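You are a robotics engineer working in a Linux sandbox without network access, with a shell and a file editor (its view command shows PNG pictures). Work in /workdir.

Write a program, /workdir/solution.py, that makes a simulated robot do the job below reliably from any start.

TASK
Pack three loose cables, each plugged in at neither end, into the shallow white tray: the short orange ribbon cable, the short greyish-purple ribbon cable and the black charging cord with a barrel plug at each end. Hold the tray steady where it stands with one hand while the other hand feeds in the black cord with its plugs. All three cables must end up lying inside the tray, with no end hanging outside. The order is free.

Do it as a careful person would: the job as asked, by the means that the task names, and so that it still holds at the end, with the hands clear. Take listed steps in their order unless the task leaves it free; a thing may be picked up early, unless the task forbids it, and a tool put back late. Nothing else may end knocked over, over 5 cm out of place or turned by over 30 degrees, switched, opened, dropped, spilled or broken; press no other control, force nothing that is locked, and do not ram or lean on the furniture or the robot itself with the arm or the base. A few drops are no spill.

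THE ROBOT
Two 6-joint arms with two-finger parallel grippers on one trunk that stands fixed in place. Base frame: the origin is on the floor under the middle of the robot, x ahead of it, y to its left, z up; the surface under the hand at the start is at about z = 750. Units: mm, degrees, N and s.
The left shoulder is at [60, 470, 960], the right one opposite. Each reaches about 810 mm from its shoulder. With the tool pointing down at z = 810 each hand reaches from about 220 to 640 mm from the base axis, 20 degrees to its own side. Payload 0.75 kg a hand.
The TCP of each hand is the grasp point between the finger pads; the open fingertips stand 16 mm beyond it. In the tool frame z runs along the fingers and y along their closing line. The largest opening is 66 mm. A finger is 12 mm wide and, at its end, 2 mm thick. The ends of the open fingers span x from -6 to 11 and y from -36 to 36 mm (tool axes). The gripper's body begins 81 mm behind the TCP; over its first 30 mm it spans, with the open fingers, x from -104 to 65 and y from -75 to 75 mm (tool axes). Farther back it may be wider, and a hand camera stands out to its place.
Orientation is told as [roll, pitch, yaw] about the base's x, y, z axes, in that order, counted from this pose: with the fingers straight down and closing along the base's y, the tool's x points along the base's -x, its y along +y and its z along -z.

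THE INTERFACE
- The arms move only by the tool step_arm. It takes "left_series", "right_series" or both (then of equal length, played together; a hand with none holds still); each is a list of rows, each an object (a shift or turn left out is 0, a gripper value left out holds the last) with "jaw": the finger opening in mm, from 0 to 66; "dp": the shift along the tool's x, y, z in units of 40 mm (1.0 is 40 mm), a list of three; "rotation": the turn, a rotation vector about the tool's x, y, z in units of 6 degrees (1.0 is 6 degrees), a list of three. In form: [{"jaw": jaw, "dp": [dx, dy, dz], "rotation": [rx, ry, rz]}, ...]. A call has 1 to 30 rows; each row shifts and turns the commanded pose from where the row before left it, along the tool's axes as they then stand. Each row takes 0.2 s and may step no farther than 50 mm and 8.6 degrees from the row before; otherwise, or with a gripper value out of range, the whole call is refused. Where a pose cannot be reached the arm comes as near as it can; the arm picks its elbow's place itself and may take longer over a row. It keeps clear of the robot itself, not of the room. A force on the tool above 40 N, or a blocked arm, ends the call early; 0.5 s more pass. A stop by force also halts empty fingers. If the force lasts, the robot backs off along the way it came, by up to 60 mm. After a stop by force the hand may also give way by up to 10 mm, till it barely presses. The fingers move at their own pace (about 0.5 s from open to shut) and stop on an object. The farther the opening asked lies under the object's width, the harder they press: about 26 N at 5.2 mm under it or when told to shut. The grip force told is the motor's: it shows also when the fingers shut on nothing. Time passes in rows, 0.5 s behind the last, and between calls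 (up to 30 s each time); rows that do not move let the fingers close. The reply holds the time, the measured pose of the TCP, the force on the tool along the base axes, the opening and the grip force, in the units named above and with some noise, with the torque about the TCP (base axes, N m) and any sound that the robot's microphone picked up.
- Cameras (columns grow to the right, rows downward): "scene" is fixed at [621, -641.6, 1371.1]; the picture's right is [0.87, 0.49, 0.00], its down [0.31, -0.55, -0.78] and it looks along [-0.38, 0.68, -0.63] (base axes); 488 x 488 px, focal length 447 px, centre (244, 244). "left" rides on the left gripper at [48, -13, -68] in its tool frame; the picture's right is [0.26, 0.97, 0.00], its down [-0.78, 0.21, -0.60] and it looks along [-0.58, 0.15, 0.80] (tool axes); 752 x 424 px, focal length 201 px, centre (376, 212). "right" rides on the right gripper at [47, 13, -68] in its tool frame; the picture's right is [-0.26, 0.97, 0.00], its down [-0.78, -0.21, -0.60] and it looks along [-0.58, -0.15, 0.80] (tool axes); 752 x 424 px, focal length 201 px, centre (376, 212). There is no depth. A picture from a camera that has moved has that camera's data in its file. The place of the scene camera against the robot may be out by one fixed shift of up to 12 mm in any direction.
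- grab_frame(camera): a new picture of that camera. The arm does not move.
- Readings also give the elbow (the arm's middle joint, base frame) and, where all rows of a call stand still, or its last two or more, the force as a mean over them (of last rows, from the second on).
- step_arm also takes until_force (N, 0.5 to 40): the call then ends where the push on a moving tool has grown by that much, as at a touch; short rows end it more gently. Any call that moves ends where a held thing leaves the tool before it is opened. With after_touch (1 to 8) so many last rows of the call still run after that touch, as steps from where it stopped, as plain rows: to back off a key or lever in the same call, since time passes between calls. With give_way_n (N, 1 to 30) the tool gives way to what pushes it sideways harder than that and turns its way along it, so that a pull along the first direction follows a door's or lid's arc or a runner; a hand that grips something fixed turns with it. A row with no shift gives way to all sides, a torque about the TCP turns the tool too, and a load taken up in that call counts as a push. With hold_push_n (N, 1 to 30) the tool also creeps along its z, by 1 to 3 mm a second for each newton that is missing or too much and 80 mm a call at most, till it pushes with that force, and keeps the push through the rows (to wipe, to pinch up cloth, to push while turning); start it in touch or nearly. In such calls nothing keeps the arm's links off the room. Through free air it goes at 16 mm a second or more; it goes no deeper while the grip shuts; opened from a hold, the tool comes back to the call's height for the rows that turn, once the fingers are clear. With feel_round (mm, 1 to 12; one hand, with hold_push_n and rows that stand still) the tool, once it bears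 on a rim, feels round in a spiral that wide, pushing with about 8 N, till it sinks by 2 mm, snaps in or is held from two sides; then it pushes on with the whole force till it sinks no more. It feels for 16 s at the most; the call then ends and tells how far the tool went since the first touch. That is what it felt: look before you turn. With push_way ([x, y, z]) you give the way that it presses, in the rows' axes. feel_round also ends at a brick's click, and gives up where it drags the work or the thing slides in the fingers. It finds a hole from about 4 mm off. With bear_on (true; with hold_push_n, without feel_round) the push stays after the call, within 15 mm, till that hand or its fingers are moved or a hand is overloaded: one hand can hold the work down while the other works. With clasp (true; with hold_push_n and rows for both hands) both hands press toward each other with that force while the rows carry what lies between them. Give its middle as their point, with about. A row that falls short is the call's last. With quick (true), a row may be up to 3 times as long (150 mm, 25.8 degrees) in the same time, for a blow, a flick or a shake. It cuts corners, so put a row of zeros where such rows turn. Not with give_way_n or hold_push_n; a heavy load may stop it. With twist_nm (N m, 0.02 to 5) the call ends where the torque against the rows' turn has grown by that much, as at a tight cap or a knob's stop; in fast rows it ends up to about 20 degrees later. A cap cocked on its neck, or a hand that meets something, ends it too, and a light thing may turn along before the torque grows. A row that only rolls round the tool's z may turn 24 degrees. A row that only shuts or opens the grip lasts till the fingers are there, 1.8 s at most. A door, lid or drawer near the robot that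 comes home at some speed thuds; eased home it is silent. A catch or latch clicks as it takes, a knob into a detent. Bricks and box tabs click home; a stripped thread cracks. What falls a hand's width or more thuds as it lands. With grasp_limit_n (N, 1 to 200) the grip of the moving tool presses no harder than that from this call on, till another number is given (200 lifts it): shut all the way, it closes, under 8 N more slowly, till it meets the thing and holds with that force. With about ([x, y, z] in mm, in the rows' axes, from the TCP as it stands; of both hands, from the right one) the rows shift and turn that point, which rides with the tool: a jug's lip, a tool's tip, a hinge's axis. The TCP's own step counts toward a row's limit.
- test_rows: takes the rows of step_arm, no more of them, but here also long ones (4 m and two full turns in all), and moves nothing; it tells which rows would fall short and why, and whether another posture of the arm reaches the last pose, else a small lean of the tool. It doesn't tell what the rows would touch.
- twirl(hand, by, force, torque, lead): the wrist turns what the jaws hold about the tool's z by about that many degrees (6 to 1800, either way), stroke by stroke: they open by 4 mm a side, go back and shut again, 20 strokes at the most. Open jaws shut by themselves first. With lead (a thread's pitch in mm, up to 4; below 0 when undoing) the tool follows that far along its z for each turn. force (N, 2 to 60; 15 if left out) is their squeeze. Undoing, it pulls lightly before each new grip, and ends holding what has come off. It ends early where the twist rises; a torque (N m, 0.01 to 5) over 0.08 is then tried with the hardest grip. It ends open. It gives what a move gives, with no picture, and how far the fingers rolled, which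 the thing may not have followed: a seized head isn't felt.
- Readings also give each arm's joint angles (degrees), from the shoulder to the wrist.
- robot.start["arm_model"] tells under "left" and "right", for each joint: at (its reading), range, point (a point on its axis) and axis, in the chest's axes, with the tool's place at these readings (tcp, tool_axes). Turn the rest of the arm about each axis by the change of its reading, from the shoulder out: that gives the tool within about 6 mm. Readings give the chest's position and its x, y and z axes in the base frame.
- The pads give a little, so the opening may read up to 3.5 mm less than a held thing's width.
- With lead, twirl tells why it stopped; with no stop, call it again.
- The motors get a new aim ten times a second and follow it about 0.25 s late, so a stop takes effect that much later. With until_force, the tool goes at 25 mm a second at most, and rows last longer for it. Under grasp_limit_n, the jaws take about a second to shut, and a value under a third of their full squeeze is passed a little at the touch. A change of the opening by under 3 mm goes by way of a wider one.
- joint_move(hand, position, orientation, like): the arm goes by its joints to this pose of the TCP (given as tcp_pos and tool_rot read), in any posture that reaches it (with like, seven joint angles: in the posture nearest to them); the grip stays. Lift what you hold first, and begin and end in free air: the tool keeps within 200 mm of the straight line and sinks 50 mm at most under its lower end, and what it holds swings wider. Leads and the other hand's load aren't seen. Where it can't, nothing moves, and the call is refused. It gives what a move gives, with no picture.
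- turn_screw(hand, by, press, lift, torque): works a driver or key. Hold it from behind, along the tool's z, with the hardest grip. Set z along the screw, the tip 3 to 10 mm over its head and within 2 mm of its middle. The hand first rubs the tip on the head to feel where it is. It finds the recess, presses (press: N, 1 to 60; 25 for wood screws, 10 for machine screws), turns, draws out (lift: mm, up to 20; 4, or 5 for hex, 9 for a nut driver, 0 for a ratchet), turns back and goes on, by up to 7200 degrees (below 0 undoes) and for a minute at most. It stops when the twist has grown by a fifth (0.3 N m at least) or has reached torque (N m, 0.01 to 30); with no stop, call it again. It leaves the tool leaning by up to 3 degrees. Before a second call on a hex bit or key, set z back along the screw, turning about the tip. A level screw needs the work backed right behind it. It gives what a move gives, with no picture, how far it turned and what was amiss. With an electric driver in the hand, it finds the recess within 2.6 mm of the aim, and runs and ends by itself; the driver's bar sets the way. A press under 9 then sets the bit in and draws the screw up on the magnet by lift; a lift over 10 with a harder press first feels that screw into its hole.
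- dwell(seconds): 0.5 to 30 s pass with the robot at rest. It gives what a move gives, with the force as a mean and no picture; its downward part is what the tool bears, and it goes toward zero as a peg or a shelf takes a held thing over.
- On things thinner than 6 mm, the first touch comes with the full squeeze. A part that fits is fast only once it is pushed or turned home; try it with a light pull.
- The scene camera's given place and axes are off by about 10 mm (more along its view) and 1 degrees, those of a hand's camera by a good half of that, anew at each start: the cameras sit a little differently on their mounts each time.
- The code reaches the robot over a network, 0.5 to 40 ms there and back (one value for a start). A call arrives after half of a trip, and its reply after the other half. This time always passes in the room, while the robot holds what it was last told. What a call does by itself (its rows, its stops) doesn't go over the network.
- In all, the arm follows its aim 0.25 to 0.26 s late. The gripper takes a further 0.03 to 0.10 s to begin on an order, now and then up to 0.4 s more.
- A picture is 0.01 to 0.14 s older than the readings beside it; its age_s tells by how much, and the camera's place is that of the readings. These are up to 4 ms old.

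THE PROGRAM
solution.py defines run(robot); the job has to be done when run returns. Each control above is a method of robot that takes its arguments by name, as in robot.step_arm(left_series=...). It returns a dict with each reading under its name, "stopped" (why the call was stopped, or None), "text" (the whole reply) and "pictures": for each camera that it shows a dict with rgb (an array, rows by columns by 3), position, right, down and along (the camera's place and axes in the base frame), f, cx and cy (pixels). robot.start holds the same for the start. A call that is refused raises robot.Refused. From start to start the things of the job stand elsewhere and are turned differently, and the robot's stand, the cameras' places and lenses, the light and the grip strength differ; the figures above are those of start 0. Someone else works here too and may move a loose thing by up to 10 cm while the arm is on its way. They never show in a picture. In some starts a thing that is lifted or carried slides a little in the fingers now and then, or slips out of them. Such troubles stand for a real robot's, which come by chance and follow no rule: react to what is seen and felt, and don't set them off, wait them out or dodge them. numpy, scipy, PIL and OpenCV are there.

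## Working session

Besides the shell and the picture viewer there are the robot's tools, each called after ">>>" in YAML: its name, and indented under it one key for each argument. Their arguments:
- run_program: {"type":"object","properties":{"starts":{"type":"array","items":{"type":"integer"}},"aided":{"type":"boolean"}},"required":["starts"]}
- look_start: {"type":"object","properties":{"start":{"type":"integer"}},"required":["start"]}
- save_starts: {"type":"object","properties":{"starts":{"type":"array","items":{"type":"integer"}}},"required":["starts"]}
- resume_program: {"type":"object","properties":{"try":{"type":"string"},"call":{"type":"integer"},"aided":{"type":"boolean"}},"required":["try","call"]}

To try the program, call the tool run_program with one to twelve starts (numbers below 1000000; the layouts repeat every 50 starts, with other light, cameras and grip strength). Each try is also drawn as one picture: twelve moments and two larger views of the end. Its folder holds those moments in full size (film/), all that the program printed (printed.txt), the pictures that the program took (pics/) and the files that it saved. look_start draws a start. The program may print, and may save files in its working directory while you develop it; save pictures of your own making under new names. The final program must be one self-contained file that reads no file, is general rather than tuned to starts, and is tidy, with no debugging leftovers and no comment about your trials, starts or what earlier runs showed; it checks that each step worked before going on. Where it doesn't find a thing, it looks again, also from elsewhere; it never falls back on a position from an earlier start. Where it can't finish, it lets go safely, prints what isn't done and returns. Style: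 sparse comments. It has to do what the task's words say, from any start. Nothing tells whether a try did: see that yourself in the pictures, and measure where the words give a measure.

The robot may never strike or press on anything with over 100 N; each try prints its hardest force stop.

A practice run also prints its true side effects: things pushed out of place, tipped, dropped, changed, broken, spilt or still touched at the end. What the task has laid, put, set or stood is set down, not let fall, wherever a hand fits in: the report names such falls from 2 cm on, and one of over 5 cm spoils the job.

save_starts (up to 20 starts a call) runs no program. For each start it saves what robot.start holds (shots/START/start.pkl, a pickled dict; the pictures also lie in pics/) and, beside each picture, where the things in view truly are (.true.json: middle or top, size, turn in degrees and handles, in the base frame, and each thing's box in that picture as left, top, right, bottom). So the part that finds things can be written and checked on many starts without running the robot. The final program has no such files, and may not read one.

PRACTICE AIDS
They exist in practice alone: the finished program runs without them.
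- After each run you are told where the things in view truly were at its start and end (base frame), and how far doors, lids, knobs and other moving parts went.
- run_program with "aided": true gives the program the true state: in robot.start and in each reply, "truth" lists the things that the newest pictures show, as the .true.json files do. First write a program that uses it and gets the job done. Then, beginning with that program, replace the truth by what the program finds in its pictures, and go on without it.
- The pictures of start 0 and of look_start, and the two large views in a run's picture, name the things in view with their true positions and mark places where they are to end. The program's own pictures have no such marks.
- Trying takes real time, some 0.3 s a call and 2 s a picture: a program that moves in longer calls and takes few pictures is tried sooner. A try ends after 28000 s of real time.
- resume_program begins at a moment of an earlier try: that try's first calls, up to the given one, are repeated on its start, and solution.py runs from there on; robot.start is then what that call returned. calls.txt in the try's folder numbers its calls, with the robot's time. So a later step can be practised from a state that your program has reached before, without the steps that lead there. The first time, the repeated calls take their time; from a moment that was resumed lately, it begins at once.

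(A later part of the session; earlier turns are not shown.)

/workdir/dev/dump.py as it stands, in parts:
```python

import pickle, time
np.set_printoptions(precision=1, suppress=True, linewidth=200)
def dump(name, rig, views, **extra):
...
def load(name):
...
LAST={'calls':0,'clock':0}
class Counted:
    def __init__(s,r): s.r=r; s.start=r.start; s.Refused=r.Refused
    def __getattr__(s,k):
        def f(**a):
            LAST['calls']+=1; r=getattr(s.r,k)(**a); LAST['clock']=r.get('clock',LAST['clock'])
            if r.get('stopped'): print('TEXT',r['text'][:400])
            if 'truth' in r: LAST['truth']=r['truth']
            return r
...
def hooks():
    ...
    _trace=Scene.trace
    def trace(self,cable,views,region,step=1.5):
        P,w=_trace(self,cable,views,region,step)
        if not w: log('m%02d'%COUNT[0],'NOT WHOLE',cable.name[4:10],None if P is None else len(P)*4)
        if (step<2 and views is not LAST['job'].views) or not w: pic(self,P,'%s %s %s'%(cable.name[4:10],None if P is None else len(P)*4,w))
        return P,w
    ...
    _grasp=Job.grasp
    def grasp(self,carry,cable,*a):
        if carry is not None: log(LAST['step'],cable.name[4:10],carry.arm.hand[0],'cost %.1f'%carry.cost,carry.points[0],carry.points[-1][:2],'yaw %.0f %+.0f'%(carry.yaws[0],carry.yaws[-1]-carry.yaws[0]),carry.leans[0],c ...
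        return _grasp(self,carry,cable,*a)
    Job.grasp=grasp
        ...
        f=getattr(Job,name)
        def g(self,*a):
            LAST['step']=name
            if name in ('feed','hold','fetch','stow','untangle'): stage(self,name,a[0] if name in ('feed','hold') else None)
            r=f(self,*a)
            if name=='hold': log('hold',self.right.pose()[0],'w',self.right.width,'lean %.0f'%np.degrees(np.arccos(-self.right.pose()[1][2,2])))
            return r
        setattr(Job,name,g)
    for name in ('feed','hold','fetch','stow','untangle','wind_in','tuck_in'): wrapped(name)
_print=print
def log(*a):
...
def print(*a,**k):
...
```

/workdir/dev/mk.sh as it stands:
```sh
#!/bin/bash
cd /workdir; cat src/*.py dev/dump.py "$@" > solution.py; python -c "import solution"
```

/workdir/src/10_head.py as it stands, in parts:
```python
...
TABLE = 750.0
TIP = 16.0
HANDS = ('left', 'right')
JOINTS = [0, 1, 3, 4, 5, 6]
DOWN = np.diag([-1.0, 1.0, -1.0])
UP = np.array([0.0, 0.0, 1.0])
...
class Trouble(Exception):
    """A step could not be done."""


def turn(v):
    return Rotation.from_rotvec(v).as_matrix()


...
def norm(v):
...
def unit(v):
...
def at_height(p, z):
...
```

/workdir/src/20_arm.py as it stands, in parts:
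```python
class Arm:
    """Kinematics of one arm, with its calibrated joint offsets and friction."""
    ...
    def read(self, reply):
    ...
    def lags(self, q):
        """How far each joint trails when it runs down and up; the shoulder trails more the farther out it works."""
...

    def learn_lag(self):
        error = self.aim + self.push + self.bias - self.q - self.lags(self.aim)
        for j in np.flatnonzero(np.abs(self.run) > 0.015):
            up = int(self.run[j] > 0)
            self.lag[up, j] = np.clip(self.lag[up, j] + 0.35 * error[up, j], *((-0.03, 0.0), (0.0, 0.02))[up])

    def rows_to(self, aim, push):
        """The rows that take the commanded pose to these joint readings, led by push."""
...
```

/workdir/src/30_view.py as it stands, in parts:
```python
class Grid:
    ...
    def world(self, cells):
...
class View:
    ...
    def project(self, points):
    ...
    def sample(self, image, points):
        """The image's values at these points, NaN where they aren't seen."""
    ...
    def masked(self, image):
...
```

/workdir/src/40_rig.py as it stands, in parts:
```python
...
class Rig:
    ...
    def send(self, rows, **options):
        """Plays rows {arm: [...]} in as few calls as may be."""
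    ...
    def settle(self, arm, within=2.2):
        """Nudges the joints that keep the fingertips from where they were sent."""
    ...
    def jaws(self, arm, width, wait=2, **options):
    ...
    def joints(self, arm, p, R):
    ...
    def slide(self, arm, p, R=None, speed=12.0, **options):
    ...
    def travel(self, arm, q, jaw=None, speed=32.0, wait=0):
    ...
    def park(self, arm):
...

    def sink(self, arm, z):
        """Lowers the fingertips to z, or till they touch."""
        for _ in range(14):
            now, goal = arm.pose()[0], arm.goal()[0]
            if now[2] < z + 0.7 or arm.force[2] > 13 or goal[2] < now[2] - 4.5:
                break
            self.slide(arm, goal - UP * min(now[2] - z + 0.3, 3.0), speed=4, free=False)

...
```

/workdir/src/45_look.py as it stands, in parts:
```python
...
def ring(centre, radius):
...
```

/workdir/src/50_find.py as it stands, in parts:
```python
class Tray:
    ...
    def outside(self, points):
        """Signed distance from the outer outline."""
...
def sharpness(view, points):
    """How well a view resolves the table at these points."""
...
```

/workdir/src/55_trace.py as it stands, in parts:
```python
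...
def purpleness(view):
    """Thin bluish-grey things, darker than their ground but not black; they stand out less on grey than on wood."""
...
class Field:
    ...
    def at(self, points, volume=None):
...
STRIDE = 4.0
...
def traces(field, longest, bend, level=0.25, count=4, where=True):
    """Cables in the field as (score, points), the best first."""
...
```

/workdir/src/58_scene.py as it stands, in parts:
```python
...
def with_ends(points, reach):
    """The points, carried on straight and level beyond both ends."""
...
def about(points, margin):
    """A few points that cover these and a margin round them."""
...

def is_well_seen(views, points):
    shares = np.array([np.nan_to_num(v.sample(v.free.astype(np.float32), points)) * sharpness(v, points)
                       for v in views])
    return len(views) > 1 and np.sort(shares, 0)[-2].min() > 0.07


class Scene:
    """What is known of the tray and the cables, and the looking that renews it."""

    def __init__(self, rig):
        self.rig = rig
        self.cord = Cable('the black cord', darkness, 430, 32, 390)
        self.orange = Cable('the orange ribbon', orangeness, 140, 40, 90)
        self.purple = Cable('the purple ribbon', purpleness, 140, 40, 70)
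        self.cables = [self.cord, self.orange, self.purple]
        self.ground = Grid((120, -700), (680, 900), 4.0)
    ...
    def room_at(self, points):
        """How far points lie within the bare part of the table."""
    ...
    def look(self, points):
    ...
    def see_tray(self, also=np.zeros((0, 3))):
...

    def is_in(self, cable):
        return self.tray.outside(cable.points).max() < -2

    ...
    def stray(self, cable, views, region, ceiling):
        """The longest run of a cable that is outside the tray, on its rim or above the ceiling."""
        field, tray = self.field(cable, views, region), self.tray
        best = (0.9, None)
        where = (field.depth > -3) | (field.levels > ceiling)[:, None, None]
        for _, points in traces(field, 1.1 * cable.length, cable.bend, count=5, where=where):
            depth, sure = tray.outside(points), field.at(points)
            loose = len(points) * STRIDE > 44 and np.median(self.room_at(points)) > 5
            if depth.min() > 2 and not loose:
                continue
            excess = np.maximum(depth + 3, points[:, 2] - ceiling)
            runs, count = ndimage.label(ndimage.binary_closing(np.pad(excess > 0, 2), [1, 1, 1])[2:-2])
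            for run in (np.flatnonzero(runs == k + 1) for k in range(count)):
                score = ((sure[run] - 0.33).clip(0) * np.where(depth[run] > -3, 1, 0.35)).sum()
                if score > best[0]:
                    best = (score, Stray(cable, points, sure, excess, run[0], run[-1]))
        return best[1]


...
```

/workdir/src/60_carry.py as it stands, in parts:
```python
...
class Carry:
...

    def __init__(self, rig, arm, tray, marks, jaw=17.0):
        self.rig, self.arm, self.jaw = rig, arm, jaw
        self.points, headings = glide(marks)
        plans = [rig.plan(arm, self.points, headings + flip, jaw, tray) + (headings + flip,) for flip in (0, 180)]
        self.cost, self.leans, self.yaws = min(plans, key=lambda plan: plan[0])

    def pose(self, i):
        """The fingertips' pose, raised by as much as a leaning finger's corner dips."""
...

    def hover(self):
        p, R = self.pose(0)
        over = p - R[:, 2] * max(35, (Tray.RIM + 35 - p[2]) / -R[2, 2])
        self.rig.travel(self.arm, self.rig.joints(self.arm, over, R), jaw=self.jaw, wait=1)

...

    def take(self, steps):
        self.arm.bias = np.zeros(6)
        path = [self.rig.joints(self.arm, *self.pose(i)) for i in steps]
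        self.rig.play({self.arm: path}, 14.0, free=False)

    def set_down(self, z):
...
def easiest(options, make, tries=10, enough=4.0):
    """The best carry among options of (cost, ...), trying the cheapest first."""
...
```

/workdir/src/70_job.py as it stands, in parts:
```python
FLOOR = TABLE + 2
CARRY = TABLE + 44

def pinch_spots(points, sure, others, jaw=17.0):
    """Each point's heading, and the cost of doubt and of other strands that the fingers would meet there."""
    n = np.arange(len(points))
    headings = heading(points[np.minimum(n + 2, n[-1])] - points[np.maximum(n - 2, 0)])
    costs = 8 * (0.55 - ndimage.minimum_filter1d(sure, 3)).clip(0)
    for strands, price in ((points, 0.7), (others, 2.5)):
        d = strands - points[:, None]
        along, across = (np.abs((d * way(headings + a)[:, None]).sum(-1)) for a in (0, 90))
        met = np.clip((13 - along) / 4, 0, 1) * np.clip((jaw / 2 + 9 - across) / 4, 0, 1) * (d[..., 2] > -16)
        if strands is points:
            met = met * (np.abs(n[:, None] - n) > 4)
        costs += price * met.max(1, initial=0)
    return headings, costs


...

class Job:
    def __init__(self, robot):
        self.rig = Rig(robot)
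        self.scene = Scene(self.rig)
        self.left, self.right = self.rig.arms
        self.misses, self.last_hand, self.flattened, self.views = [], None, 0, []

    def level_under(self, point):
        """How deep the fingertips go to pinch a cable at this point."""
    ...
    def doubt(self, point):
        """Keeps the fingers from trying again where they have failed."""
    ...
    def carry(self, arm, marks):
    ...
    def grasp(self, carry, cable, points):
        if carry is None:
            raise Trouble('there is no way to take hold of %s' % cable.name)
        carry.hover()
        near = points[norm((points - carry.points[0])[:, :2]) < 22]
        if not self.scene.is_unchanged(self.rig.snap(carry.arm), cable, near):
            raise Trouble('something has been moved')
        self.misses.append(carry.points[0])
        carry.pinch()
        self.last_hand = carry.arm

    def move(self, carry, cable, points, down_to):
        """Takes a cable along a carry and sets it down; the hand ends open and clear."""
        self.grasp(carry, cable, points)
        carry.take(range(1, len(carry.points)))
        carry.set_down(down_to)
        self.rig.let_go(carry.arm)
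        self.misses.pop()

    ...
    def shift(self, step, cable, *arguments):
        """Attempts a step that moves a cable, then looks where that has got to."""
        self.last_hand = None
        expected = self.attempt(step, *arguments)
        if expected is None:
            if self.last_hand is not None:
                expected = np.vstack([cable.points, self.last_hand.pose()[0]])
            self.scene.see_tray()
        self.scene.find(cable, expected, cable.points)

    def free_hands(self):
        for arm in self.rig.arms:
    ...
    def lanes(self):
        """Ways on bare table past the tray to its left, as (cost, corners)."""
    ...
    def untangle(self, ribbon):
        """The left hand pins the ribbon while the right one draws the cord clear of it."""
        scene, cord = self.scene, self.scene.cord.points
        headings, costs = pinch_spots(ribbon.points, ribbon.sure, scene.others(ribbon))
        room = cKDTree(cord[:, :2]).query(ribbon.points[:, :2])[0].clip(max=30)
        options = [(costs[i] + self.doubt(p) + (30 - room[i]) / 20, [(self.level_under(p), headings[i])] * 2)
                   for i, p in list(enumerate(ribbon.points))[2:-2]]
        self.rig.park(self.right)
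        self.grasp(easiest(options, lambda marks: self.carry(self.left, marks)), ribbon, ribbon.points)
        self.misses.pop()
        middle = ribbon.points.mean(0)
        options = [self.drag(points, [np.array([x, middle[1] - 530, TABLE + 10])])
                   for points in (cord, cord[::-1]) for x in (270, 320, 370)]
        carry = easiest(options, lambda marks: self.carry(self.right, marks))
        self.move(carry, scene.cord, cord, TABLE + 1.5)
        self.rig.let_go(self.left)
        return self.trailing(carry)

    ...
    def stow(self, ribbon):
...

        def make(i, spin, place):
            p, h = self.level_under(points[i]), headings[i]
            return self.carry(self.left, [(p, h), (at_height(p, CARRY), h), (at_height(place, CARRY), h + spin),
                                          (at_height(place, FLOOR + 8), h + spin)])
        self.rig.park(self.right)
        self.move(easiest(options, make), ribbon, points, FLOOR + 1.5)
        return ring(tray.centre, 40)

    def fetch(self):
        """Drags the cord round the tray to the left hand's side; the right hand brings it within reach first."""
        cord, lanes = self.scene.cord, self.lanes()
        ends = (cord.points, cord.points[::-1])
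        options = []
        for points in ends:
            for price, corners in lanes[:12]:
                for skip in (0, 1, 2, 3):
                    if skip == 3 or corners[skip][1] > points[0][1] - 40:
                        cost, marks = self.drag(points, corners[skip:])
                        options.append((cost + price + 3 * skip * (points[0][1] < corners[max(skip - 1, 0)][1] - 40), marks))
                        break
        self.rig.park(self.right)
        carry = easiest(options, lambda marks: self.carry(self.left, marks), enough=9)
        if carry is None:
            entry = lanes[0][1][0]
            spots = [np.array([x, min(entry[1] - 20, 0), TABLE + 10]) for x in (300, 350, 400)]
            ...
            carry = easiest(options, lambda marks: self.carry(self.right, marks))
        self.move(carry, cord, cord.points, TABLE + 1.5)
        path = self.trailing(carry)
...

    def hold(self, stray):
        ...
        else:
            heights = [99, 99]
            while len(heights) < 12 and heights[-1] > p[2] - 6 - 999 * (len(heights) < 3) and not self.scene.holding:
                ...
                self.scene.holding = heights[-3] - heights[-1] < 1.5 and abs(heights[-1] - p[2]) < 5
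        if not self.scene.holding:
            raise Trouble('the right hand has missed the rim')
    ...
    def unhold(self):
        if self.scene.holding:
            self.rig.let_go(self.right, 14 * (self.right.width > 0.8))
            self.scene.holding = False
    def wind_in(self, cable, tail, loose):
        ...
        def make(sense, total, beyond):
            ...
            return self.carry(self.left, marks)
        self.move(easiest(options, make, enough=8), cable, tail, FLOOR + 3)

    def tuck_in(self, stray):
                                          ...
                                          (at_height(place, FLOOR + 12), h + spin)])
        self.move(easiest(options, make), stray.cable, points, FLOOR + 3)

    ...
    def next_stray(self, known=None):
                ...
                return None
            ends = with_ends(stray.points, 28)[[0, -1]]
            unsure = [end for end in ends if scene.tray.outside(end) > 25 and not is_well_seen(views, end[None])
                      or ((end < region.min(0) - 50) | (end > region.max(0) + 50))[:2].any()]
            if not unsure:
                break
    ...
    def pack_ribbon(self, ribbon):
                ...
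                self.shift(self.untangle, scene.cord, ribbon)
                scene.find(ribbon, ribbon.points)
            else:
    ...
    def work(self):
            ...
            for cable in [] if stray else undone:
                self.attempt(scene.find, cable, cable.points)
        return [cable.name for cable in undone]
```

View /workdir/v/s.png

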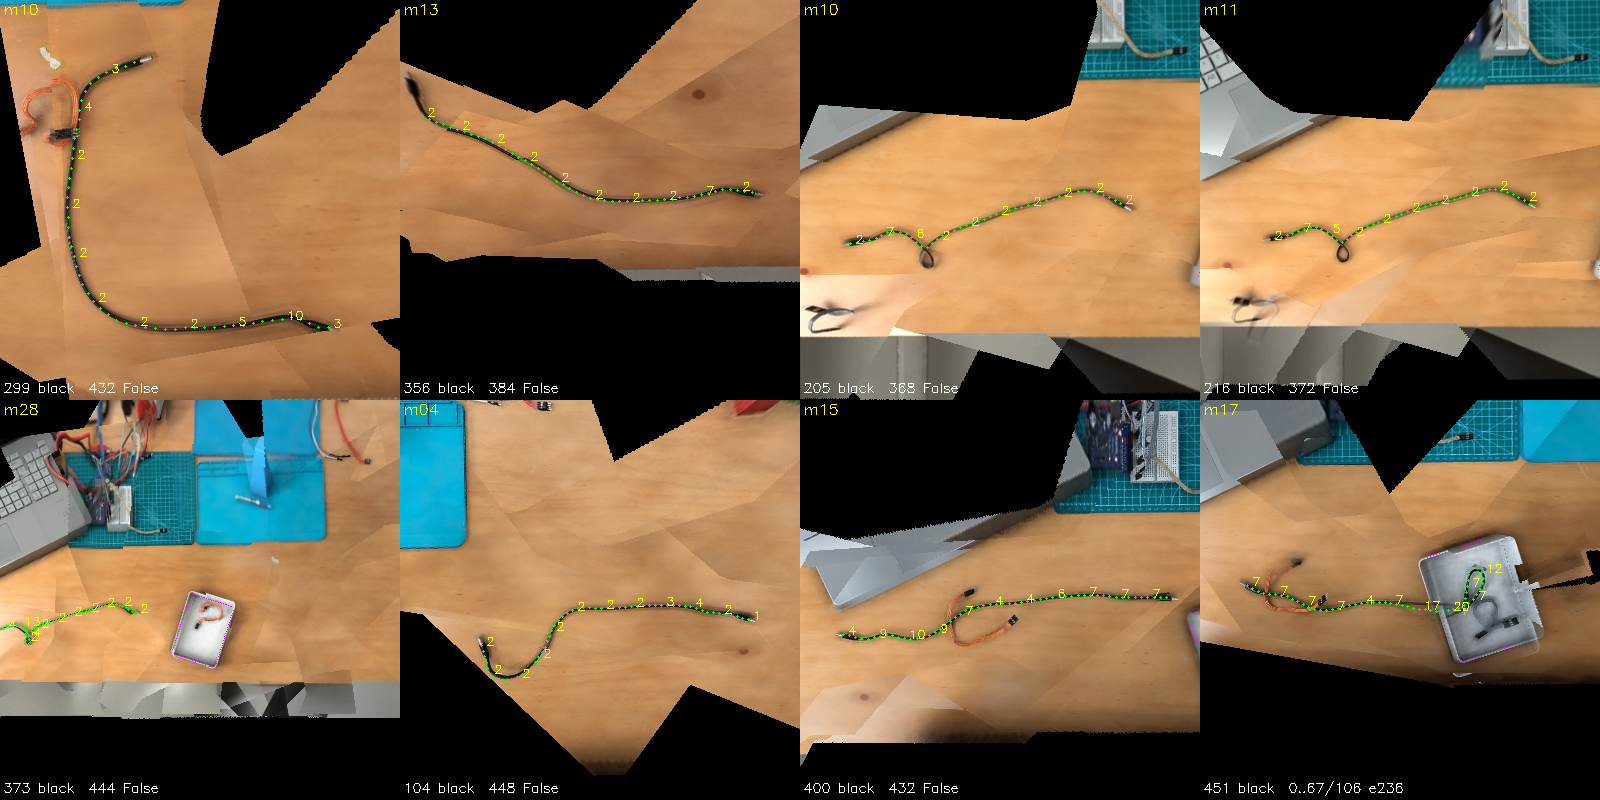

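```bash
cd /workdir; awk '$1>=517 && $1<=527' runs/015_start19/moves.txt | cut -c1-140; awk '$1>=114 && $1<=125' runs/015_start2/moves.txt | cut -c1-140; grep -v TEXT runs/015_start19/log.txt | grep -v '^left\|^right\|^$' | sed -n '41,100p' | grep -v "NOT WHOLE"| cut -c1-120; sed -n 16,30p runs/015_start7/printed.txt | cut -c1-100 | head -3; tail -c 600 start0/pics/000_left.json
```

```text
517 l 22 goal [ 363.6 -108.6  805. ] err [2.6 1.3 1.1] F [ 2.2 -5.7  5.3] w 16.9  
519 l 7 goal [ 381.7 -132.6  762.1] err [1.7 2.9 0.4] F [-13.   25.    4.7] w 16.9  
520 l 2 goal [ 381.7 -132.6  762.1] err [ 2.2 -0.5 -0.1] F [-12.   25.    4.7] w 16.9  
521 l 2 goal [ 381.7 -132.6  762.1] err [-2.1  0.4 -6.3] F [ 12.6 -24.6  -6.7] w 16.9  
522 l 2 goal [ 381.7 -132.6  762.1] err [-0.6 -0.4 -0.2] F [ 3.3 -8.6 -8.3] w 16.9  
523 l 5 goal [ 385.6 -137.9  752.7] err [ 1.5 -1.1  5.2] F [-13.   25.8   5. ] w 16.9  
524 l 2 goal [ 385.6 -137.9  752.7] err [ 2.  -1.2  4.2] F [-2.6  3.5  2.7] w 0.0 {'grasp_limit_n': 200} 
525 l 4 goal [ 385.6 -137.9  759.7] err [ 2.5 -0.7  6.6] F [ 13.9 -26.6  -8.7] w 0.0  
526 l 2 goal [ 385.6 -137.9  759.7] err [ 2.4 -0.5  6.7] F [ 12.1 -27.2  -8.7] w 0.0 {'grasp_limit_n': 4} 
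527 l 1 goal [ 385.6 -137.9  759.7] err [ 2.4 -0.4  6.8] F [ 13.1 -24.9  -8.4] w 0.0 {'grasp_limit_n': 200} 
114 r 17 goal [ 567.8 -168.4  805. ] err [0.8 0.8 0.6] F [-20.6 -10.6   1.4] w 17.0  
116 r 6 goal [ 572.5 -163.7  766.7] err [0.1 1.9 2.2] F [-15.4 -10.4   3.8] w 17.0  
117 r 2 goal [ 572.5 -163.7  766.7] err [1.4 2.8 1.6] F [4.9 2.1 3.5] w 17.0  
118 r 2 goal [ 572.5 -163.7  766.7] err [-1.1  1.1 -0.6] F [-4.3 -3.3  2.8] w 17.0  
119 r 5 goal [ 573.9 -162.3  755.4] err [-1.1  0.8  0.3] F [-12.2  -6.7   5.1] w 17.0  
120 r 3 goal [ 573.9 -162.3  752.4] err [0.8 1.5 3.2] F [-2.3 -2.8  5.7] w 17.0  
121 r 3 goal [ 573.9 -162.3  749.4] err [2.1 2.2 6. ] F [2.6 1.  8.3] w 17.0  
122 r 2 goal [ 573.9 -162.3  749.4] err [1.  0.5 1.8] F [-15.7  -9.5   4.9] w 0.2 {'grasp_limit_n': 200} 
123 r 4 goal [ 573.9 -162.3  756.4] err [-0.7  0.8 -0.4] F [ 8.9  4.1 -7.2] w 0.2  
124 r 2 goal [ 573.9 -162.3  756.4] err [-0.3  0.9  0.6] F [11.5  5.8 -7. ] w 0.2 {'grasp_limit_n': 4} 
125 r 1 goal [ 573.9 -162.3  756.4] err [-0.2  1.   0.9] F [11.1  6.3 -7.1] w 0.2 {'grasp_limit_n': 200} 
586 1224s fetch black  l cost 14.7 [ 391.  -147.5  750. ] [330. 759.] yaw 192 +78 [-28.  28.] [0. 0.]
596 1246s Setback: the fingers shut on nothing
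621 1305s fetch black  l cost 17.2 [ 395. -154.  750.] [330. 759.] yaw 182 +88 [-21.  35.] [0. 0.]
631 1327s Setback: the fingers shut on nothing
655 1391s fetch black  l cost 18.7 [ 393.4 -162.4  750. ] [330.  759.4] yaw 176 +94 [-28.  35.] [0. 0.]
667 1415s Setback: the fingers shut on nothing
691 1473s fetch black  l cost 23.2 [ 398.5 -169.   750. ] [330.  759.1] yaw 178 +92 [-28.  35.] [0. 0.]
700 1498s Setback: stopped in row 30 (left hand): the held thing left the tool; the commanded pose is now the measured o
724 1569s fetch black  l cost 4.1 [395.4 -88.  750. ] [330. 759.] yaw 312 -42 [-14.  21.] [0. 0.]
763 1646s Setback: the right hand has missed the rim
784 1692s hold [328.2 222.4 776.8] w 0.1 lean 55
784 1692s wind_in black  l cost 5.5 [296.8 344.4 750. ] [404.3 261.8] yaw 71 -283 [0. 0.] [  0. -14.]
811 1754s m28 black  0..61/106 e209 tray [394.2 244.3] 164
811 1754s wind_in black  l cost 1.7 [375.8 510.6 750. ] [399.9 218.9] yaw 110 -277 [0. 0.] [28.  7.]
835 1811s m29 no stray tray [393.9 243.6] 164
854 1866s m30 purple 0..38/39 e175 tray [390.6 238.6] 166
864 1902s hold [314.4 233.1 773.9] w 2.0 lean 56
864 1902s wind_in purple l cost 2.1 [408.7 415.3 750. ] [391.9 250.6] yaw 100 -286 [0. 0.] [21.  0.]
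ri
874 1919s Setback: stopped in row 1 (left hand): the force on the tool passed its limit at 40 N (the readings are from a
887 1944s m31 purple 0..38/39 e173 tray [389.3 240. ] 167
887 1944s wind_in purple l cost 2.1 [410.3 433.9 750. ] [387.  251.8] yaw 75 -244 [0. 0.] [21. 14.]
915 2011s m32 no stray tray [389.6 241.2] 167
928 2055s m33 no stray tray [389.  239.5] 168
934 2079s stow orange l cost 1.2 [452.2   8.5 752.4] [408.  251.7] yaw 87 +30 [ 0. 21.] [0. 7.]
944 2095s Setback: the fingers shut on nothing
962 2129s stow orange l cost 0.7 [454.7  32.4 750. ] [362.  229.3] yaw 117 -120 [-7. 14.] [0. 0.]
973 2156s Setback: the fingers shut on nothing
991 2192s stow orange l cost 0.8 [461.6  22.2 750.3] [362.3 229.1] yaw 113 -120 [-7. 14.] [0. 0.]
1002 2211s Setback: the fingers shut on nothing
1020 2250s stow orange l cost 1.3 [467.6   8.5 750.5] [376.  218.1] yaw 100 -90 [-7. 21.] [0. 0.]
1032 2277s Setback: the fingers shut on nothing
1050 2314s stow orange l cost 3.0 [469.3  -5.6 750. ] [360.5 221.5] yaw 67 -90 [ 0. 21.] [-7.  0.]
1064 2344s Setback: the fingers shut on nothing
1083 2384s stow orange l cost 1.4 [474.7  19.7 750. ] [410.8 227. ] yaw 97 -60 [-7. 21.] [0. 0.]
1093 2399s Setback: the fingers shut on nothing
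1110 2430s stow orange l cost 1.6 [477.5   5.6 750.5] [417.7 257.9] yaw 273 +60 [-7. 21.] [-7.  7.]
1123 2453s Setback: the fingers shut on nothing
1141 2491s stow orange l cost 2.6 [481.1  -4.6 750. ] [425.5 256.7] yaw -96 +60 [-7. 21.] [-7.  7.]
1153 2511s Setback: the fingers shut on nothing
1170 2545s Setback: the orange ribbon is not in the tray
1179 2566s m44 no stray tray [389.4 239.9] 167
1188 2595s m45 no stray tray [389.  239.8] 168
1194 2618s stow orange l cost 1.1 [476.7  30.4 750. ] [385.5 224.2] yaw 300 -120 [-7. 14.] [0. 0.]
1205 2638s Setback: the fingers shut on nothing
1223 2681s stow orange l cost 1.6 [484.4  12.5 750. ] [387.5 232. ] yaw 107 -90 [-7. 21.] [0. 0.]
1232 2698s Setback: the fingers shut on nothing
1250 2736s stow orange l cost 2.3 [491.    2.4 750. ] [364.  237.1] yaw 97 -120 [-7. 28.] [0. 0.]
1262 2762s Setback: the fingers shut on nothing
1280 2794s stow orange l cost 1.4 [487.3  22.6 750. ] [396.8 238. ] yaw -60 -90 [-14.  14.] [0. 0.]
1293 2815s Setback: the fingers shut on nothing
1312 2859s stow orange l cost 3.1 [494.9  -7.3 750. ] [369.9 227.6] yaw 90 -90 [-7. 28.] [0. 0.]
1324 2879s Setback: the fingers shut on nothing
1342 2915s stow orange l cost 3.2 [489.5 -16.  750. ] [410.9 226.6] yaw -93 +60 [-7. 28.] [-7.  7.]
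r
1351 2930s Setback: stopped in row 1 (left hand): the force on the tool passed its limit at 40 N (the readings are from 
1370 2969s stow orange l cost 2.2 [496.3  16.7 750. ] [393.5 222.4] yaw 90 -60 [-7. 21.] [0. 0.]
1385 2996s Setback: the fingers shut on nothing
Setback: stopped in row 1 (left hand): the force on the tool passed its limit at 40 N (the readings 
Setback: the fingers shut on nothing
Setback: the fingers shut on nothing
{"position": [320.8, 187.1, 1093.5], "right": [-0.2544, 0.967, 0.0105], "down": [0.7823, 0.1994, 0.5901], "along": [0.5686, 0.1583, -0.8072], "f": 201.1, "cx": 376.0, "cy": 212.0, "age_s": 0.03}
```

```bash
cd /workdir
python - <<'E'
import re
def sub(f,a,b,n=1):
    s=open(f).read(); assert s.count(a)>=1,(f,a); open(f,'w').write(s.replace(a,b) if n==0 else s.replace(a,b,n))
# arm: desync
sub('src/20_arm.py','''    def learn_lag(self):
        error =''','''    def learn_lag(self):
        """Learns from a move through free air. The robot shortens rows that near itself, and the command with them."""
        if norm(self.pose()[0] - self.goal()[0]) > 13:
            self.rows_to(self.q, self.push)
            return
        error =''')
s=open('src/40_rig.py').read()
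i=s.index('    def sink(self, arm, z):')
s=s[:i]+'''    def descend(self, arm, z, push):
        """Lowers the fingertips to z, or till they bear on something with this force; tells whether they do."""
        limit = np.clip(arm.force[2], 4, 7) + push
        for _ in range(16):
            now, goal = arm.pose()[0], arm.goal()[0]
            if arm.force[2] > limit or goal[2] < now[2] - 6 - push:
                return True
            if now[2] < z + 0.9:
                break
            self.slide(arm, goal - UP * min(now[2] - z + 0.3, 2.5), speed=4, free=False)
        return False

    def sink(self, arm, z):
        """Lowers the fingertips to z or to a touch, and takes the push off them so that they can open and shut."""
        self.descend(arm, z, 4)
        arm.bias = np.zeros(6)
        self.send({arm: arm.rows_to(arm.q, arm.lags(arm.q).mean(0))})

    def let_go(self, arm, opening=16.0):
        """Opens the hand and draws it up clear."""
        for attempt in range(3):
            try:
                if arm.width < opening - 2:
                    self.jaws(arm, opening, wait=1)
                p, R = arm.goal()
                back = unit(UP - R[:, 2])
                self.slide(arm, p + 16 * unit(back + UP), speed=7)
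                self.slide(arm, p + back * max(24, (TABLE + 68 - p[2]) / back[2]), speed=16)
                return
            except Trouble:
                if attempt == 2:
                    raise
'''
open('src/40_rig.py','w').write(s)
s=open('src/60_carry.py').read()
i=s.index('    def hover(self):'); j=s.index('    def take(self, steps):')
s=s[:i]+'''    def hover(self, jaw):
        p, R = self.pose(0)
        over = p - R[:, 2] * max(35, (Tray.RIM + 35 - p[2]) / -R[2, 2])
        self.rig.travel(self.arm, self.rig.joints(self.arm, over, R), jaw=jaw, wait=1)

    def approach(self):
        rig, arm = self.rig, self.arm
        p, R = self.pose(0)
        rig.slide(arm, p - 14 * R[:, 2])
        rig.settle(arm)
        rig.slide(arm, p - 2.5 * R[:, 2], speed=5, free=False)
        rig.sink(arm, p[2])

    def pinch(self):
        self.rig.jaws(self.arm, 0, wait=1, grasp_limit_n=15)
        if self.arm.width > 12:
            raise Trouble('the fingers do not shut')

'''+s[j:]
s=s.replace("def __init__(self, rig, arm, tray, marks, jaw=17.0):\n        self.rig, self.arm, self.jaw = rig, arm, jaw","def __init__(self, rig, arm, tray, marks):\n        self.rig, self.arm = rig, arm")
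s=s.replace("headings + flip, jaw, tray)","headings + flip, JAW, tray)")
open('src/60_carry.py','w').write(s)
sub('src/10_head.py',"TIP = 16.0\n","TIP = 16.0\nJAW = 17.0\n")
sub('src/70_job.py',"def pinch_spots(points, sure, others, jaw=17.0):","def pinch_spots(points, sure, others):")
sub('src/70_job.py',"(jaw / 2 + 9 - across)","(JAW / 2 + 9 - across)")
sub('src/70_job.py',"        carry.hover()\n","        carry.hover(JAW)\n")
sub('src/70_job.py',"        carry.pinch()\n","        carry.approach()\n        carry.pinch()\n")
E
cat dev/t_v.py; cat > dev/t_dg.py <<'E'
import sys,glob; sys.path.insert(0,'/workdir')
exec(''.join(open(f).read() for f in sorted(glob.glob('/workdir/src/*.py')))+open('/workdir/dev/dump.py').read())
for f in sys.argv[1:]:
    rig,V,D=load(f)
    out=[]
    for kind in (purpleness,orangeness):
        c=[]
        for v in V[:6]:
            col,row=v.project(v.tool[0]).astype(int)
            c.append(int((kind(v)[row-50:row+30,col-60:col+60]>0.5).sum()))
        out.append(c)
    print(f,out)
E
python dev/t_dg.py runs/015_start2/v0[0-9].pkl runs/015_start1/v*.pkl runs/014_start0/v0*.pkl
```

```text
exec(open("solution.py").read())
import sys,glob
os.makedirs('v/t',exist_ok=True)
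files=sum([sorted(glob.glob(os.path.abspath(g))) for g in sys.argv[1].split(',')],[])
for f in glob.glob('v/t/*'): os.remove(f)
os.chdir('v/t')
for f in files:
    rig,V,D=load(f)
    if 'c' in D:
        c,r=D['c'],D['r']; tray=Tray(*D['tray']); lo,hi=c[:2]-r-100,c[:2]+r+100; st=1.5
    else:
        V=V[:16]; tray=find_tray(V); c,r=np.array([400,30,0]),450; lo,hi=(180,-540),(660,580); st=2.0
    P=[];txt=''
    t=time.time()
    for kind,L,b in ((darkness,428,32),(orangeness,140,40),(purpleness,140,40)):
        F=Field(V,kind,lo,hi,tray,st,36 if st>1.5 else 54)
        T=traces(F,1.1*L,b)
        P.append(T[0][1] if T else None)
        txt+=' '+'/'.join('%d:%.2f'%(len(p)*4,F.at(p).mean()) for s,p in T[:2])+' |'
    print(f[-24:],txt,'%.1f'%(time.time()-t))
    show(V,c,r+60,P,tray,txt)
runs/015_start2/v00.pkl [[680, 79, 424], [0, 1, 0]]
runs/015_start2/v01.pkl [[680, 79, 424, 543, 440, 617], [0, 1, 0, 1, 0, 0]]
runs/015_start2/v02.pkl [[680, 79, 424, 543, 440, 617], [0, 1, 0, 1, 0, 0]]
runs/015_start2/v03.pkl [[680, 79, 424, 543, 440, 617], [0, 1, 0, 1, 0, 0]]
runs/015_start2/v07.pkl [[139, 4, 0, 2], [25, 0, 31, 0]]
runs/015_start2/v08.pkl [[128, 41, 103, 65], [0, 0, 0, 0]]
runs/015_start2/v09.pkl [[58, 147, 144, 101, 5], [0, 0, 0, 0, 0]]
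runs/015_start1/v00.pkl [[134, 85, 56], [21, 0, 0]]
runs/015_start1/v01.pkl [[0, 22, 18, 239], [0, 0, 0, 0]]
runs/015_start1/v02.pkl [[76, 113, 59, 81, 43], [0, 0, 0, 0, 0]]
runs/015_start1/v03.pkl [[41, 161, 78], [0, 0, 0]]
runs/015_start1/v04.pkl [[209, 80, 34, 15], [0, 0, 0, 94]]
runs/015_start1/v05.pkl [[81, 90, 129, 134, 43], [0, 0, 0, 0, 0]]
runs/015_start1/v06.pkl [[19, 8, 9, 333, 21], [0, 0, 0, 0, 0]]
runs/015_start1/v07.pkl [[16, 37, 146, 27, 18], [4, 0, 0, 0, 0]]
runs/015_start1/v08.pkl [[6, 40, 11, 12], [0, 0, 0, 167]]
runs/015_start1/v09.pkl [[144, 58, 190, 14], [136, 0, 0, 0]]
runs/015_start1/v10.pkl [[51, 392, 19, 136], [0, 0, 0, 126]]
runs/014_start0/v00.pkl [[7, 8, 40], [0, 0, 0]]
runs/014_start0/v01.pkl [[22, 17, 34], [0, 0, 222]]
runs/014_start0/v02.pkl [[10, 65, 74, 52, 121], [0, 0, 0, 0, 0]]
runs/014_start0/v03.pkl [[1, 3, 26, 1, 1], [0, 0, 0, 0, 0]]
runs/014_start0/v04.pkl [[64, 44, 73, 66, 88, 42], [0, 0, 10, 140, 0, 0]]
runs/014_start0/v05.pkl [[21, 56, 32, 17, 2], [0, 0, 0, 0, 0]]
runs/014_start0/v06.pkl [[9, 31, 35], [3, 1, 18]]
runs/014_start0/v07.pkl [[27, 12, 186], [248, 0, 0]]
runs/014_start0/v08.pkl [[57, 13, 116], [164, 0, 0]]
runs/014_start0/v09.pkl [[7, 6, 129], [145, 0, 0]]
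```

```bash
cd /workdir; sed -i 's/(kind(v)\[row-50:row+30,col-60:col+60\]>0.5)/(v.masked(kind(v))[row-45:row+25,col-50:col+50]>0.5)/' dev/t_dg.py; python dev/t_dg.py runs/015_start2/v0[0-9].pkl runs/015_start1/v*.pkl runs/014_start0/v0*.pkl 2>&1 | cut -c6-; python - <<'E'
import sys,glob
exec(''.join(open(f).read() for f in sorted(glob.glob('/workdir/src/*.py')))+open('/workdir/dev/dump.py').read())
rig,V,D=load('runs/015_start2/v02.pkl'); rig,W,D=load('runs/015_start1/v02.pkl')
T=[]
for v in V[:9]+W[:3]:
    col,row=v.project(v.tool[0]).astype(int); s=np.s_[row-60:row+40,col-70:col+70]
    a=v.rgb[s][...,::-1].astype(np.uint8); b=np.dstack([purpleness(v)[s]*255]*2+[~v.free[s]*120+purpleness(v)[s]*135]).astype(np.uint8)
    T.append(np.vstack([a,b]))
cv2.imwrite('v/s.png',cv2.resize(np.vstack([np.hstack(T[:6]),np.hstack(T[6:])]),None,fx=1.8,fy=1.8))
E
```

```text
015_start2/v00.pkl [[444, 37, 324], [0, 1, 0]]
015_start2/v01.pkl [[444, 37, 324, 464, 301, 376], [0, 1, 0, 0, 0, 0]]
015_start2/v02.pkl [[444, 37, 324, 464, 301, 376], [0, 1, 0, 0, 0, 0]]
015_start2/v03.pkl [[444, 37, 324, 464, 301, 376], [0, 1, 0, 0, 0, 0]]
015_start2/v07.pkl [[62, 0, 0, 0], [0, 0, 0, 0]]
015_start2/v08.pkl [[0, 0, 0, 0], [0, 0, 0, 0]]
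015_start2/v09.pkl [[0, 0, 0, 0, 0], [0, 0, 0, 0, 0]]
015_start1/v00.pkl [[2, 0, 4], [0, 0, 0]]
015_start1/v01.pkl [[0, 0, 0, 183], [0, 0, 0, 0]]
015_start1/v02.pkl [[0, 0, 0, 0, 0], [0, 0, 0, 0, 0]]
015_start1/v03.pkl [[0, 0, 0], [0, 0, 0]]
015_start1/v04.pkl [[126, 1, 0, 0], [0, 0, 0, 0]]
015_start1/v05.pkl [[0, 8, 0, 0, 0], [0, 0, 0, 0, 0]]
015_start1/v06.pkl [[0, 0, 0, 109, 0], [0, 0, 0, 0, 0]]
015_start1/v07.pkl [[0, 0, 0, 0, 0], [0, 0, 0, 0, 0]]
015_start1/v08.pkl [[0, 0, 0, 8], [0, 0, 0, 117]]
015_start1/v09.pkl [[117, 0, 162, 0], [85, 0, 0, 0]]
015_start1/v10.pkl [[0, 259, 0, 88], [0, 0, 0, 73]]
014_start0/v00.pkl [[0, 0, 0], [0, 0, 0]]
014_start0/v01.pkl [[0, 0, 0], [0, 0, 139]]
014_start0/v02.pkl [[0, 0, 0, 0, 0], [0, 0, 0, 0, 0]]
014_start0/v03.pkl [[0, 0, 0, 0, 0], [0, 0, 0, 0, 0]]
014_start0/v04.pkl [[0, 11, 30, 3, 0, 0], [0, 0, 0, 101, 0, 0]]
014_start0/v05.pkl [[0, 0, 28, 0, 0], [0, 0, 0, 0, 0]]
014_start0/v06.pkl [[0, 0, 0], [0, 0, 0]]
014_start0/v07.pkl [[0, 0, 0], [188, 0, 0]]
014_start0/v08.pkl [[16, 0, 0], [59, 0, 0]]
014_start0/v09.pkl [[1, 0, 0], [53, 0, 0]]
```

View /workdir/v/s.png

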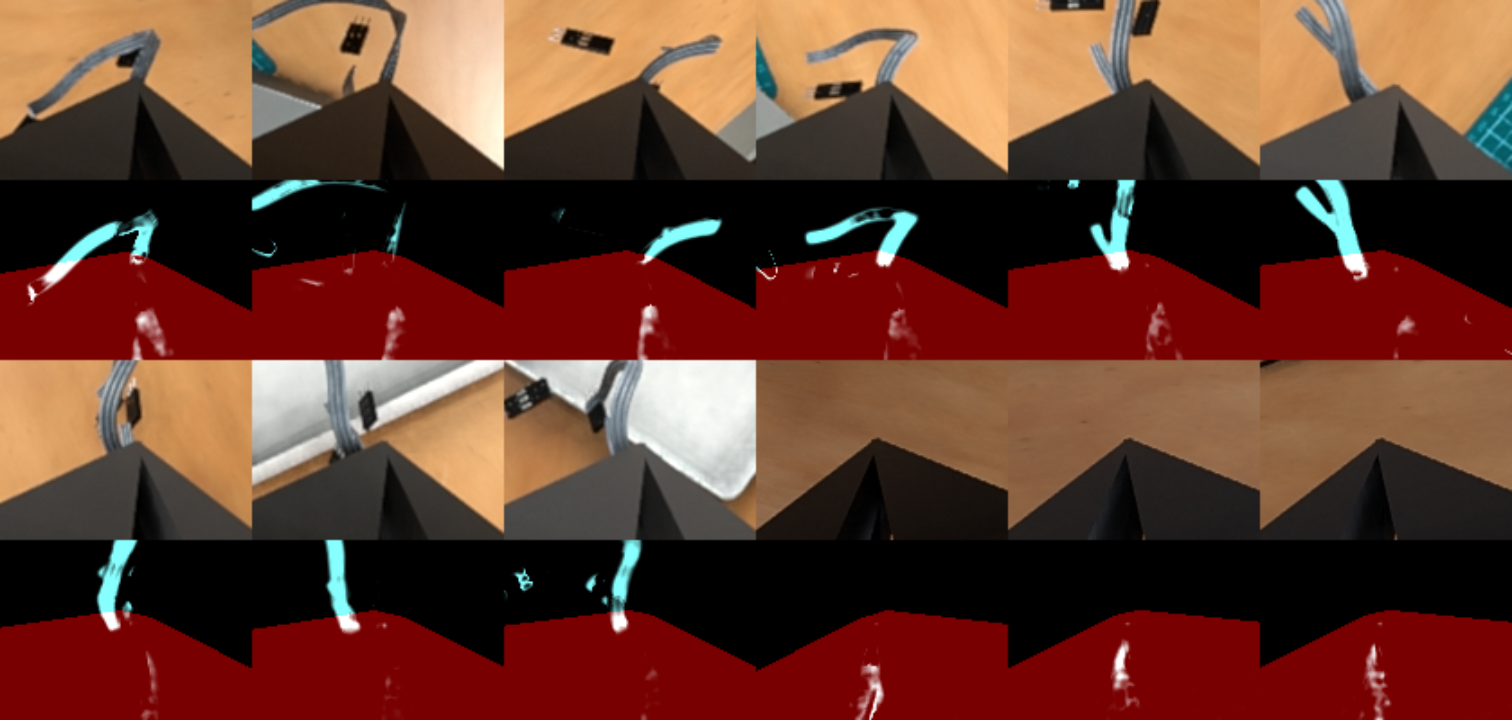

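```bash
cd /workdir; python - <<'E'
def sub(f,a,b):
    s=open(f).read(); assert s.count(a)==1,(f,a,s.count(a)); open(f,'w').write(s.replace(a,b))
def between(f,a,b,new):
    s=open(f).read(); i=s.index(a); j=s.index(b,i); open(f,'w').write(s[:i]+new+s[j:])
sub('src/10_head.py','''    """A step could not be done."""
''','''    """A step could not be done."""


class Stuck(Trouble):
    """A ribbon hangs on the fingers."""
''')
F='src/58_scene.py'
sub(F,'''class Scene:
''','''def is_at_fingertips(cable, views):
    counts = []
    for view in views:
        column, row = view.project(view.tool[0]).astype(int)
        counts.append((view.masked(cable.kind(view))[row - 45:row + 25, column - 50:column + 50] > 0.5).sum())
    return np.median(counts) > 120


class Scene:
''')
between(F,'    def trace(self','    def is_in(self','''    def trace(self, cable, views, region, step=1.5, share=1.0):
        """The likeliest piece of a cable, and whether it was noted: as lying in the tray, or as seen from end to end.

        On the bare table, a share of its least length will do.
        """
        field = self.field(cable, views, region, step)
        found = [p for score, p in traces(field, 1.1 * cable.length, cable.bend)
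                 if score > 3 and self.room_at(p).max() > -70]
        if not found:
            return None, False
        points = found[0]
        length, least = len(points) * STRIDE, cable.least * (share if np.median(self.room_at(points)) > 0 else 1)
        whole = length >= least and (share < 0.6 or not len(unsure_ends(points, views, region)))
        if whole or (self.tray.outside(points).max() < -2 and length > 0.35 * cable.least):
            cable.points, cable.sure, whole = points, field.at(points), True
        return points, whole

    def find(self, cable, *guesses):
        """Looks for a cable near each of these sets of points, then farther off, then all over the table."""
        places = [about(near, margin) for margin in (25, 120) for near in guesses if near is not None]
        places += [ring((340, y), 150) for y in (150, -130, 430, -400, 680)]
        for region in places:
            views = self.see_tray() if self.tray.outside(region).max() < 25 else self.look(region)
            for share in (1.0, 0.8, 0.55):
                points, whole = self.trace(cable, views, region, share=share)
                if whole:
                    return
                if cable is not self.cord and is_at_fingertips(cable, views):
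                    raise Stuck('%s hangs on the fingers' % cable.name)
                if points is None or len(points) * STRIDE < 0.3 * cable.least or share < 0.6:
                    break
                radius = np.clip(0.5 * (cable.length - len(points) * STRIDE), 55, 130)
                ends = unsure_ends(points, views, region)
                rings = [ring(end, radius) for end in (ends if len(ends) else points[[0, -1]])]
                for place in rings if np.ptp(rings, axis=0).max() > 130 else [np.vstack(rings)]:
                    views += self.look(place)
                region = np.vstack([region] + rings)
        raise Trouble('%s is not in sight' % cable.name)

''')
between(F,'def is_well_seen','def is_at_fingertips','''def unsure_ends(points, views, region):
    """The places just beyond a trace's ends that lie off the region or don't show well in two views."""
    ends = with_ends(points, 20)[[0, -1]]
    shares = np.array([np.nan_to_num(v.sample(v.free.astype(np.float32), ends + 5 * UP)) * sharpness(v, ends)
                       for v in views] + [(0, 0)])
    off = ((ends < region.min(0) - 55) | (ends > region.max(0) + 55))[:, :2].any(1)
    return ends[off | (np.sort(shares, 0)[-2] < 0.07)]


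''')
sub(F,"loose = len(points) * STRIDE > 44 and","loose = len(points) * STRIDE > 0.3 * cable.length and")
F='src/70_job.py'
between(F,"            ends = with_ends(stray.points, 28)[[0, -1]]","            if not unsure:","""            unsure = [end for end in unsure_ends(stray.points, views, region) if scene.tray.outside(end) > 20]
""")
sub(F,'''        self.scene.find(cable, expected, cable.points)

''','''        self.locate(cable, expected, cable.points)

    def locate(self, cable, *guesses):
        for _ in range(3):
            try:
                return self.scene.find(cable, *guesses)
            except Stuck as stuck:
                print('Setback:', stuck)
                self.attempt(self.wipe_off)
                guesses = [ring(self.scene.tray.centre, 40)]
        raise Trouble('%s does not come off the fingers' % cable.name)

    def wipe_off(self):
        """Leaves in the tray what hangs on the left hand's fingers."""
        tray = self.scene.tray
        carry = self.carry(self.left, [(tray.world((x, 0), FLOOR + 2), tray.yaw + 90) for x in (0, 25, -25, 0)])
        carry.hover(None)
        carry.approach()
        self.rig.jaws(self.left, 30)
        carry.take(range(1, len(carry.points)))
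        self.rig.let_go(self.left)

''')
sub(F,'''                scene.find(ribbon, ribbon.points)''','''                self.locate(ribbon, ribbon.points)''')
sub(F,'''self.attempt(scene.find, cable, cable.points)''','''self.attempt(self.locate, cable, cable.points)''')
between(F,"            heights = [99, 99]","        if not self.scene.holding:","""            self.scene.holding = rig.descend(arm, p[2] - 8, 8) and arm.pose()[0][2] < p[2] + 6
""")
sub(F,"self.rig.let_go(self.right, 14 * (self.right.width > 0.8))","self.rig.let_go(self.right, JAW * (self.right.width > 0.8))")
sub('src/40_rig.py',"def let_go(self, arm, opening=16.0):","def let_go(self, arm, opening=JAW):")
between(F,"        def make(i, spin, place):\n            p, h = self.level_under(points[i]), headings[i]\n            return self.carry(self.left, [(p, h), (at_height(p, CARRY), h)","    def fetch(self):",'''        def make(i, spin, place):
            return self.lift(self.left, points[i], headings[i], at_height(place, FLOOR + 8), spin, CARRY)
        self.rig.park(self.right)
        carry = easiest(options, make)
        if is_a_stretch(carry) and points[:, 1].mean() < -50:
            spots = [np.array([x, y, TABLE + 6]) for x in (260, 300, 340, 380) for y in (-40, 0)]
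            options = [(costs[i] + self.doubt(points[i]) + abs(i - len(points) / 2) / 8 + abs(spot[0] - 330) / 80
                        + np.maximum(0, 5 - min(tray.outside(spot), taken.query(spot[:2])[0]) / 12), i, spot)
                       for i in range(2, len(points) - 2, 2) for spot in spots]
            self.rig.park(self.left)
            carry = easiest(options, lambda i, spot: self.lift(self.right, points[i], headings[i], spot, 0, CARRY))
        self.move(carry, ribbon, points, carry and carry.points[-1][2] - 6.5)
        return ring(carry.points[-1] if carry.arm is self.right else tray.centre, 40)

''')
sub(F,'''    def grasp(self''','''    def lift(self, arm, point, h, place, spin, height):
        """A carry that lifts a point of a cable with heading h to this height, turns it and lowers it to a place."""
        p = self.level_under(point)
        return self.carry(arm, [(p, h), (at_height(p, height), h), (at_height(place, height), h + spin),
                                (place, h + spin)])

    def grasp(self''')
between(F,"        def make(i, spin, place):\n            p, h = self.level_under(points[i]), headings[i]\n            return self.carry(self.left, [(p, h), (at_height(p, CARRY - 6)","        self.move(easiest(options, make), stray.cable",'''        def make(i, spin, place):
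            return self.lift(self.left, points[i], headings[i], at_height(place, FLOOR + 12), spin, CARRY - 6)
''')
sub(F,'''class Job:''','''def is_a_stretch(carry):
    return carry is None or norm(carry.leans[0]) > 26


class Job:''')
sub(F,'''        if carry is None:
            entry = lanes[0][1][0]''','''        if carry is None or (is_a_stretch(carry) and carry.points[0][1] < -60):
            entry = lanes[0][1][0]''')
sub(F,'''            carry = easiest(options, lambda marks: self.carry(self.right, marks))
        self.move(carry, cord''','''            carry = easiest(options, lambda marks: self.carry(self.right, marks))
        self.move(carry, cord''')
# dev
F='dev/dump.py'
sub(F,"""            if r.get('stopped'): print('TEXT',r['text'][:400])
""","""            odd=[l for l in r.get('text','').split('\\n') if l.strip() and not re.match(r'(clock|left_|right_|chest|sound)',l)]
            if odd and k!='grab_frame' and not r.get('stopped'): log('TEXT',' | '.join(odd)[:300])
            if re.search(r'sound[^\\n]*(thud|click|crack)',r.get('text','')): log('SOUND',re.search(r'sound[^\\n]*',r['text']).group(0)[:200])
            if LAST['clock']>CAP and not LAST.get('capped'): LAST['capped']=1; log('CAP'); raise RuntimeError('dev cap')
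""")
sub(F,"import pickle, time","import pickle, time, re\nCAP=1300")
sub(F,"""    def trace(self,cable,views,region,step=1.5):
        P,w=_trace(self,cable,views,region,step)""","""    def trace(self,cable,views,region,step=1.5,share=1.0):
        P,w=_trace(self,cable,views,region,step,share)""")
sub(F,"'wind_in','tuck_in'): wrapped","'wind_in','tuck_in','wipe_off'): wrapped")
sub(F,"""        return _grasp(self,carry,cable,*a)""","""        _grasp(self,carry,cable,*a); log('   w',carry.arm.width,'z %.1f'%(carry.arm.pose()[0][2]-carry.pose(0)[0][2]))""")
E
grep -n "is_well_seen" src/*.py; dev/mk.sh; python dev/t_plan.py 2>&1 | tail -5; cat dev/t_plan.py
```

```text
exec(open("solution.py").read())
import sys
os.chdir('v/t')
for n in sys.argv[1:]:
    rig,V,D=load(f'/workdir/cal/{n}.pkl')
    job=Job(rig.robot); job.rig=job.scene.rig=rig; job.left,job.right=rig.arms
    sc=job.scene; sc.find=lambda c,p: print('need look',c.name,None if p is None else len(p)*4)
    t=time.time(); sc.take_stock(V[:16]); print(n,sc.tray.centre,[None if c.points is None else len(c.points)*4 for c in sc.cables],time.time()-t, sc.cord.points is not None and sc.orange.points is not None and job.is_tangled(sc.orange))
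```

```bash
cd /workdir; cat > dev/ed.py <<'E'
def sub(f,a,b):
    s=open(f).read(); assert s.count(a)==1,(f,a,s.count(a)); open(f,'w').write(s.replace(a,b))
def between(f,a,b,new):
    s=open(f).read(); i=s.index(a); j=s.index(b,i) if b else len(s); open(f,'w').write(s[:i]+new+s[j:])
E
python - <<'E'
exec(open('dev/ed.py').read())
F='src/70_job.py'
sub(F,"def move(self, carry, cable, points, down_to):","def move(self, carry, cable, points):")
sub(F,"        carry.set_down(down_to)\n","        carry.set_down(self.level_under(at_height(carry.points[-1], TABLE))[2] + 2)\n")
sub(F,"self.move(carry, scene.cord, cord, TABLE + 1.5)","self.move(carry, scene.cord, cord)")
sub(F,"self.move(carry, ribbon, points, carry and carry.points[-1][2] - 6.5)","self.move(carry, ribbon, points)")
sub(F,"self.move(carry, cord, cord.points, TABLE + 1.5)","self.move(carry, cord, cord.points)")
sub(F,"cable, tail, FLOOR + 3)","cable, tail)")
sub(F,"stray.cable, points, FLOOR + 3)","stray.cable, points)")
E
dev/mk.sh; timeout 500 python dev/t_plan.py 2 7 19
```

```text
2 [365.8 140.7 750. ] [432, 148, 136] 25.972513914108276 False
7 [274.9 162.9 750. ] [432, 148, 132] 28.067768812179565 True
19 [389.6 254.3 750. ] [432, 148, 136] 24.94153928756714 True
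```

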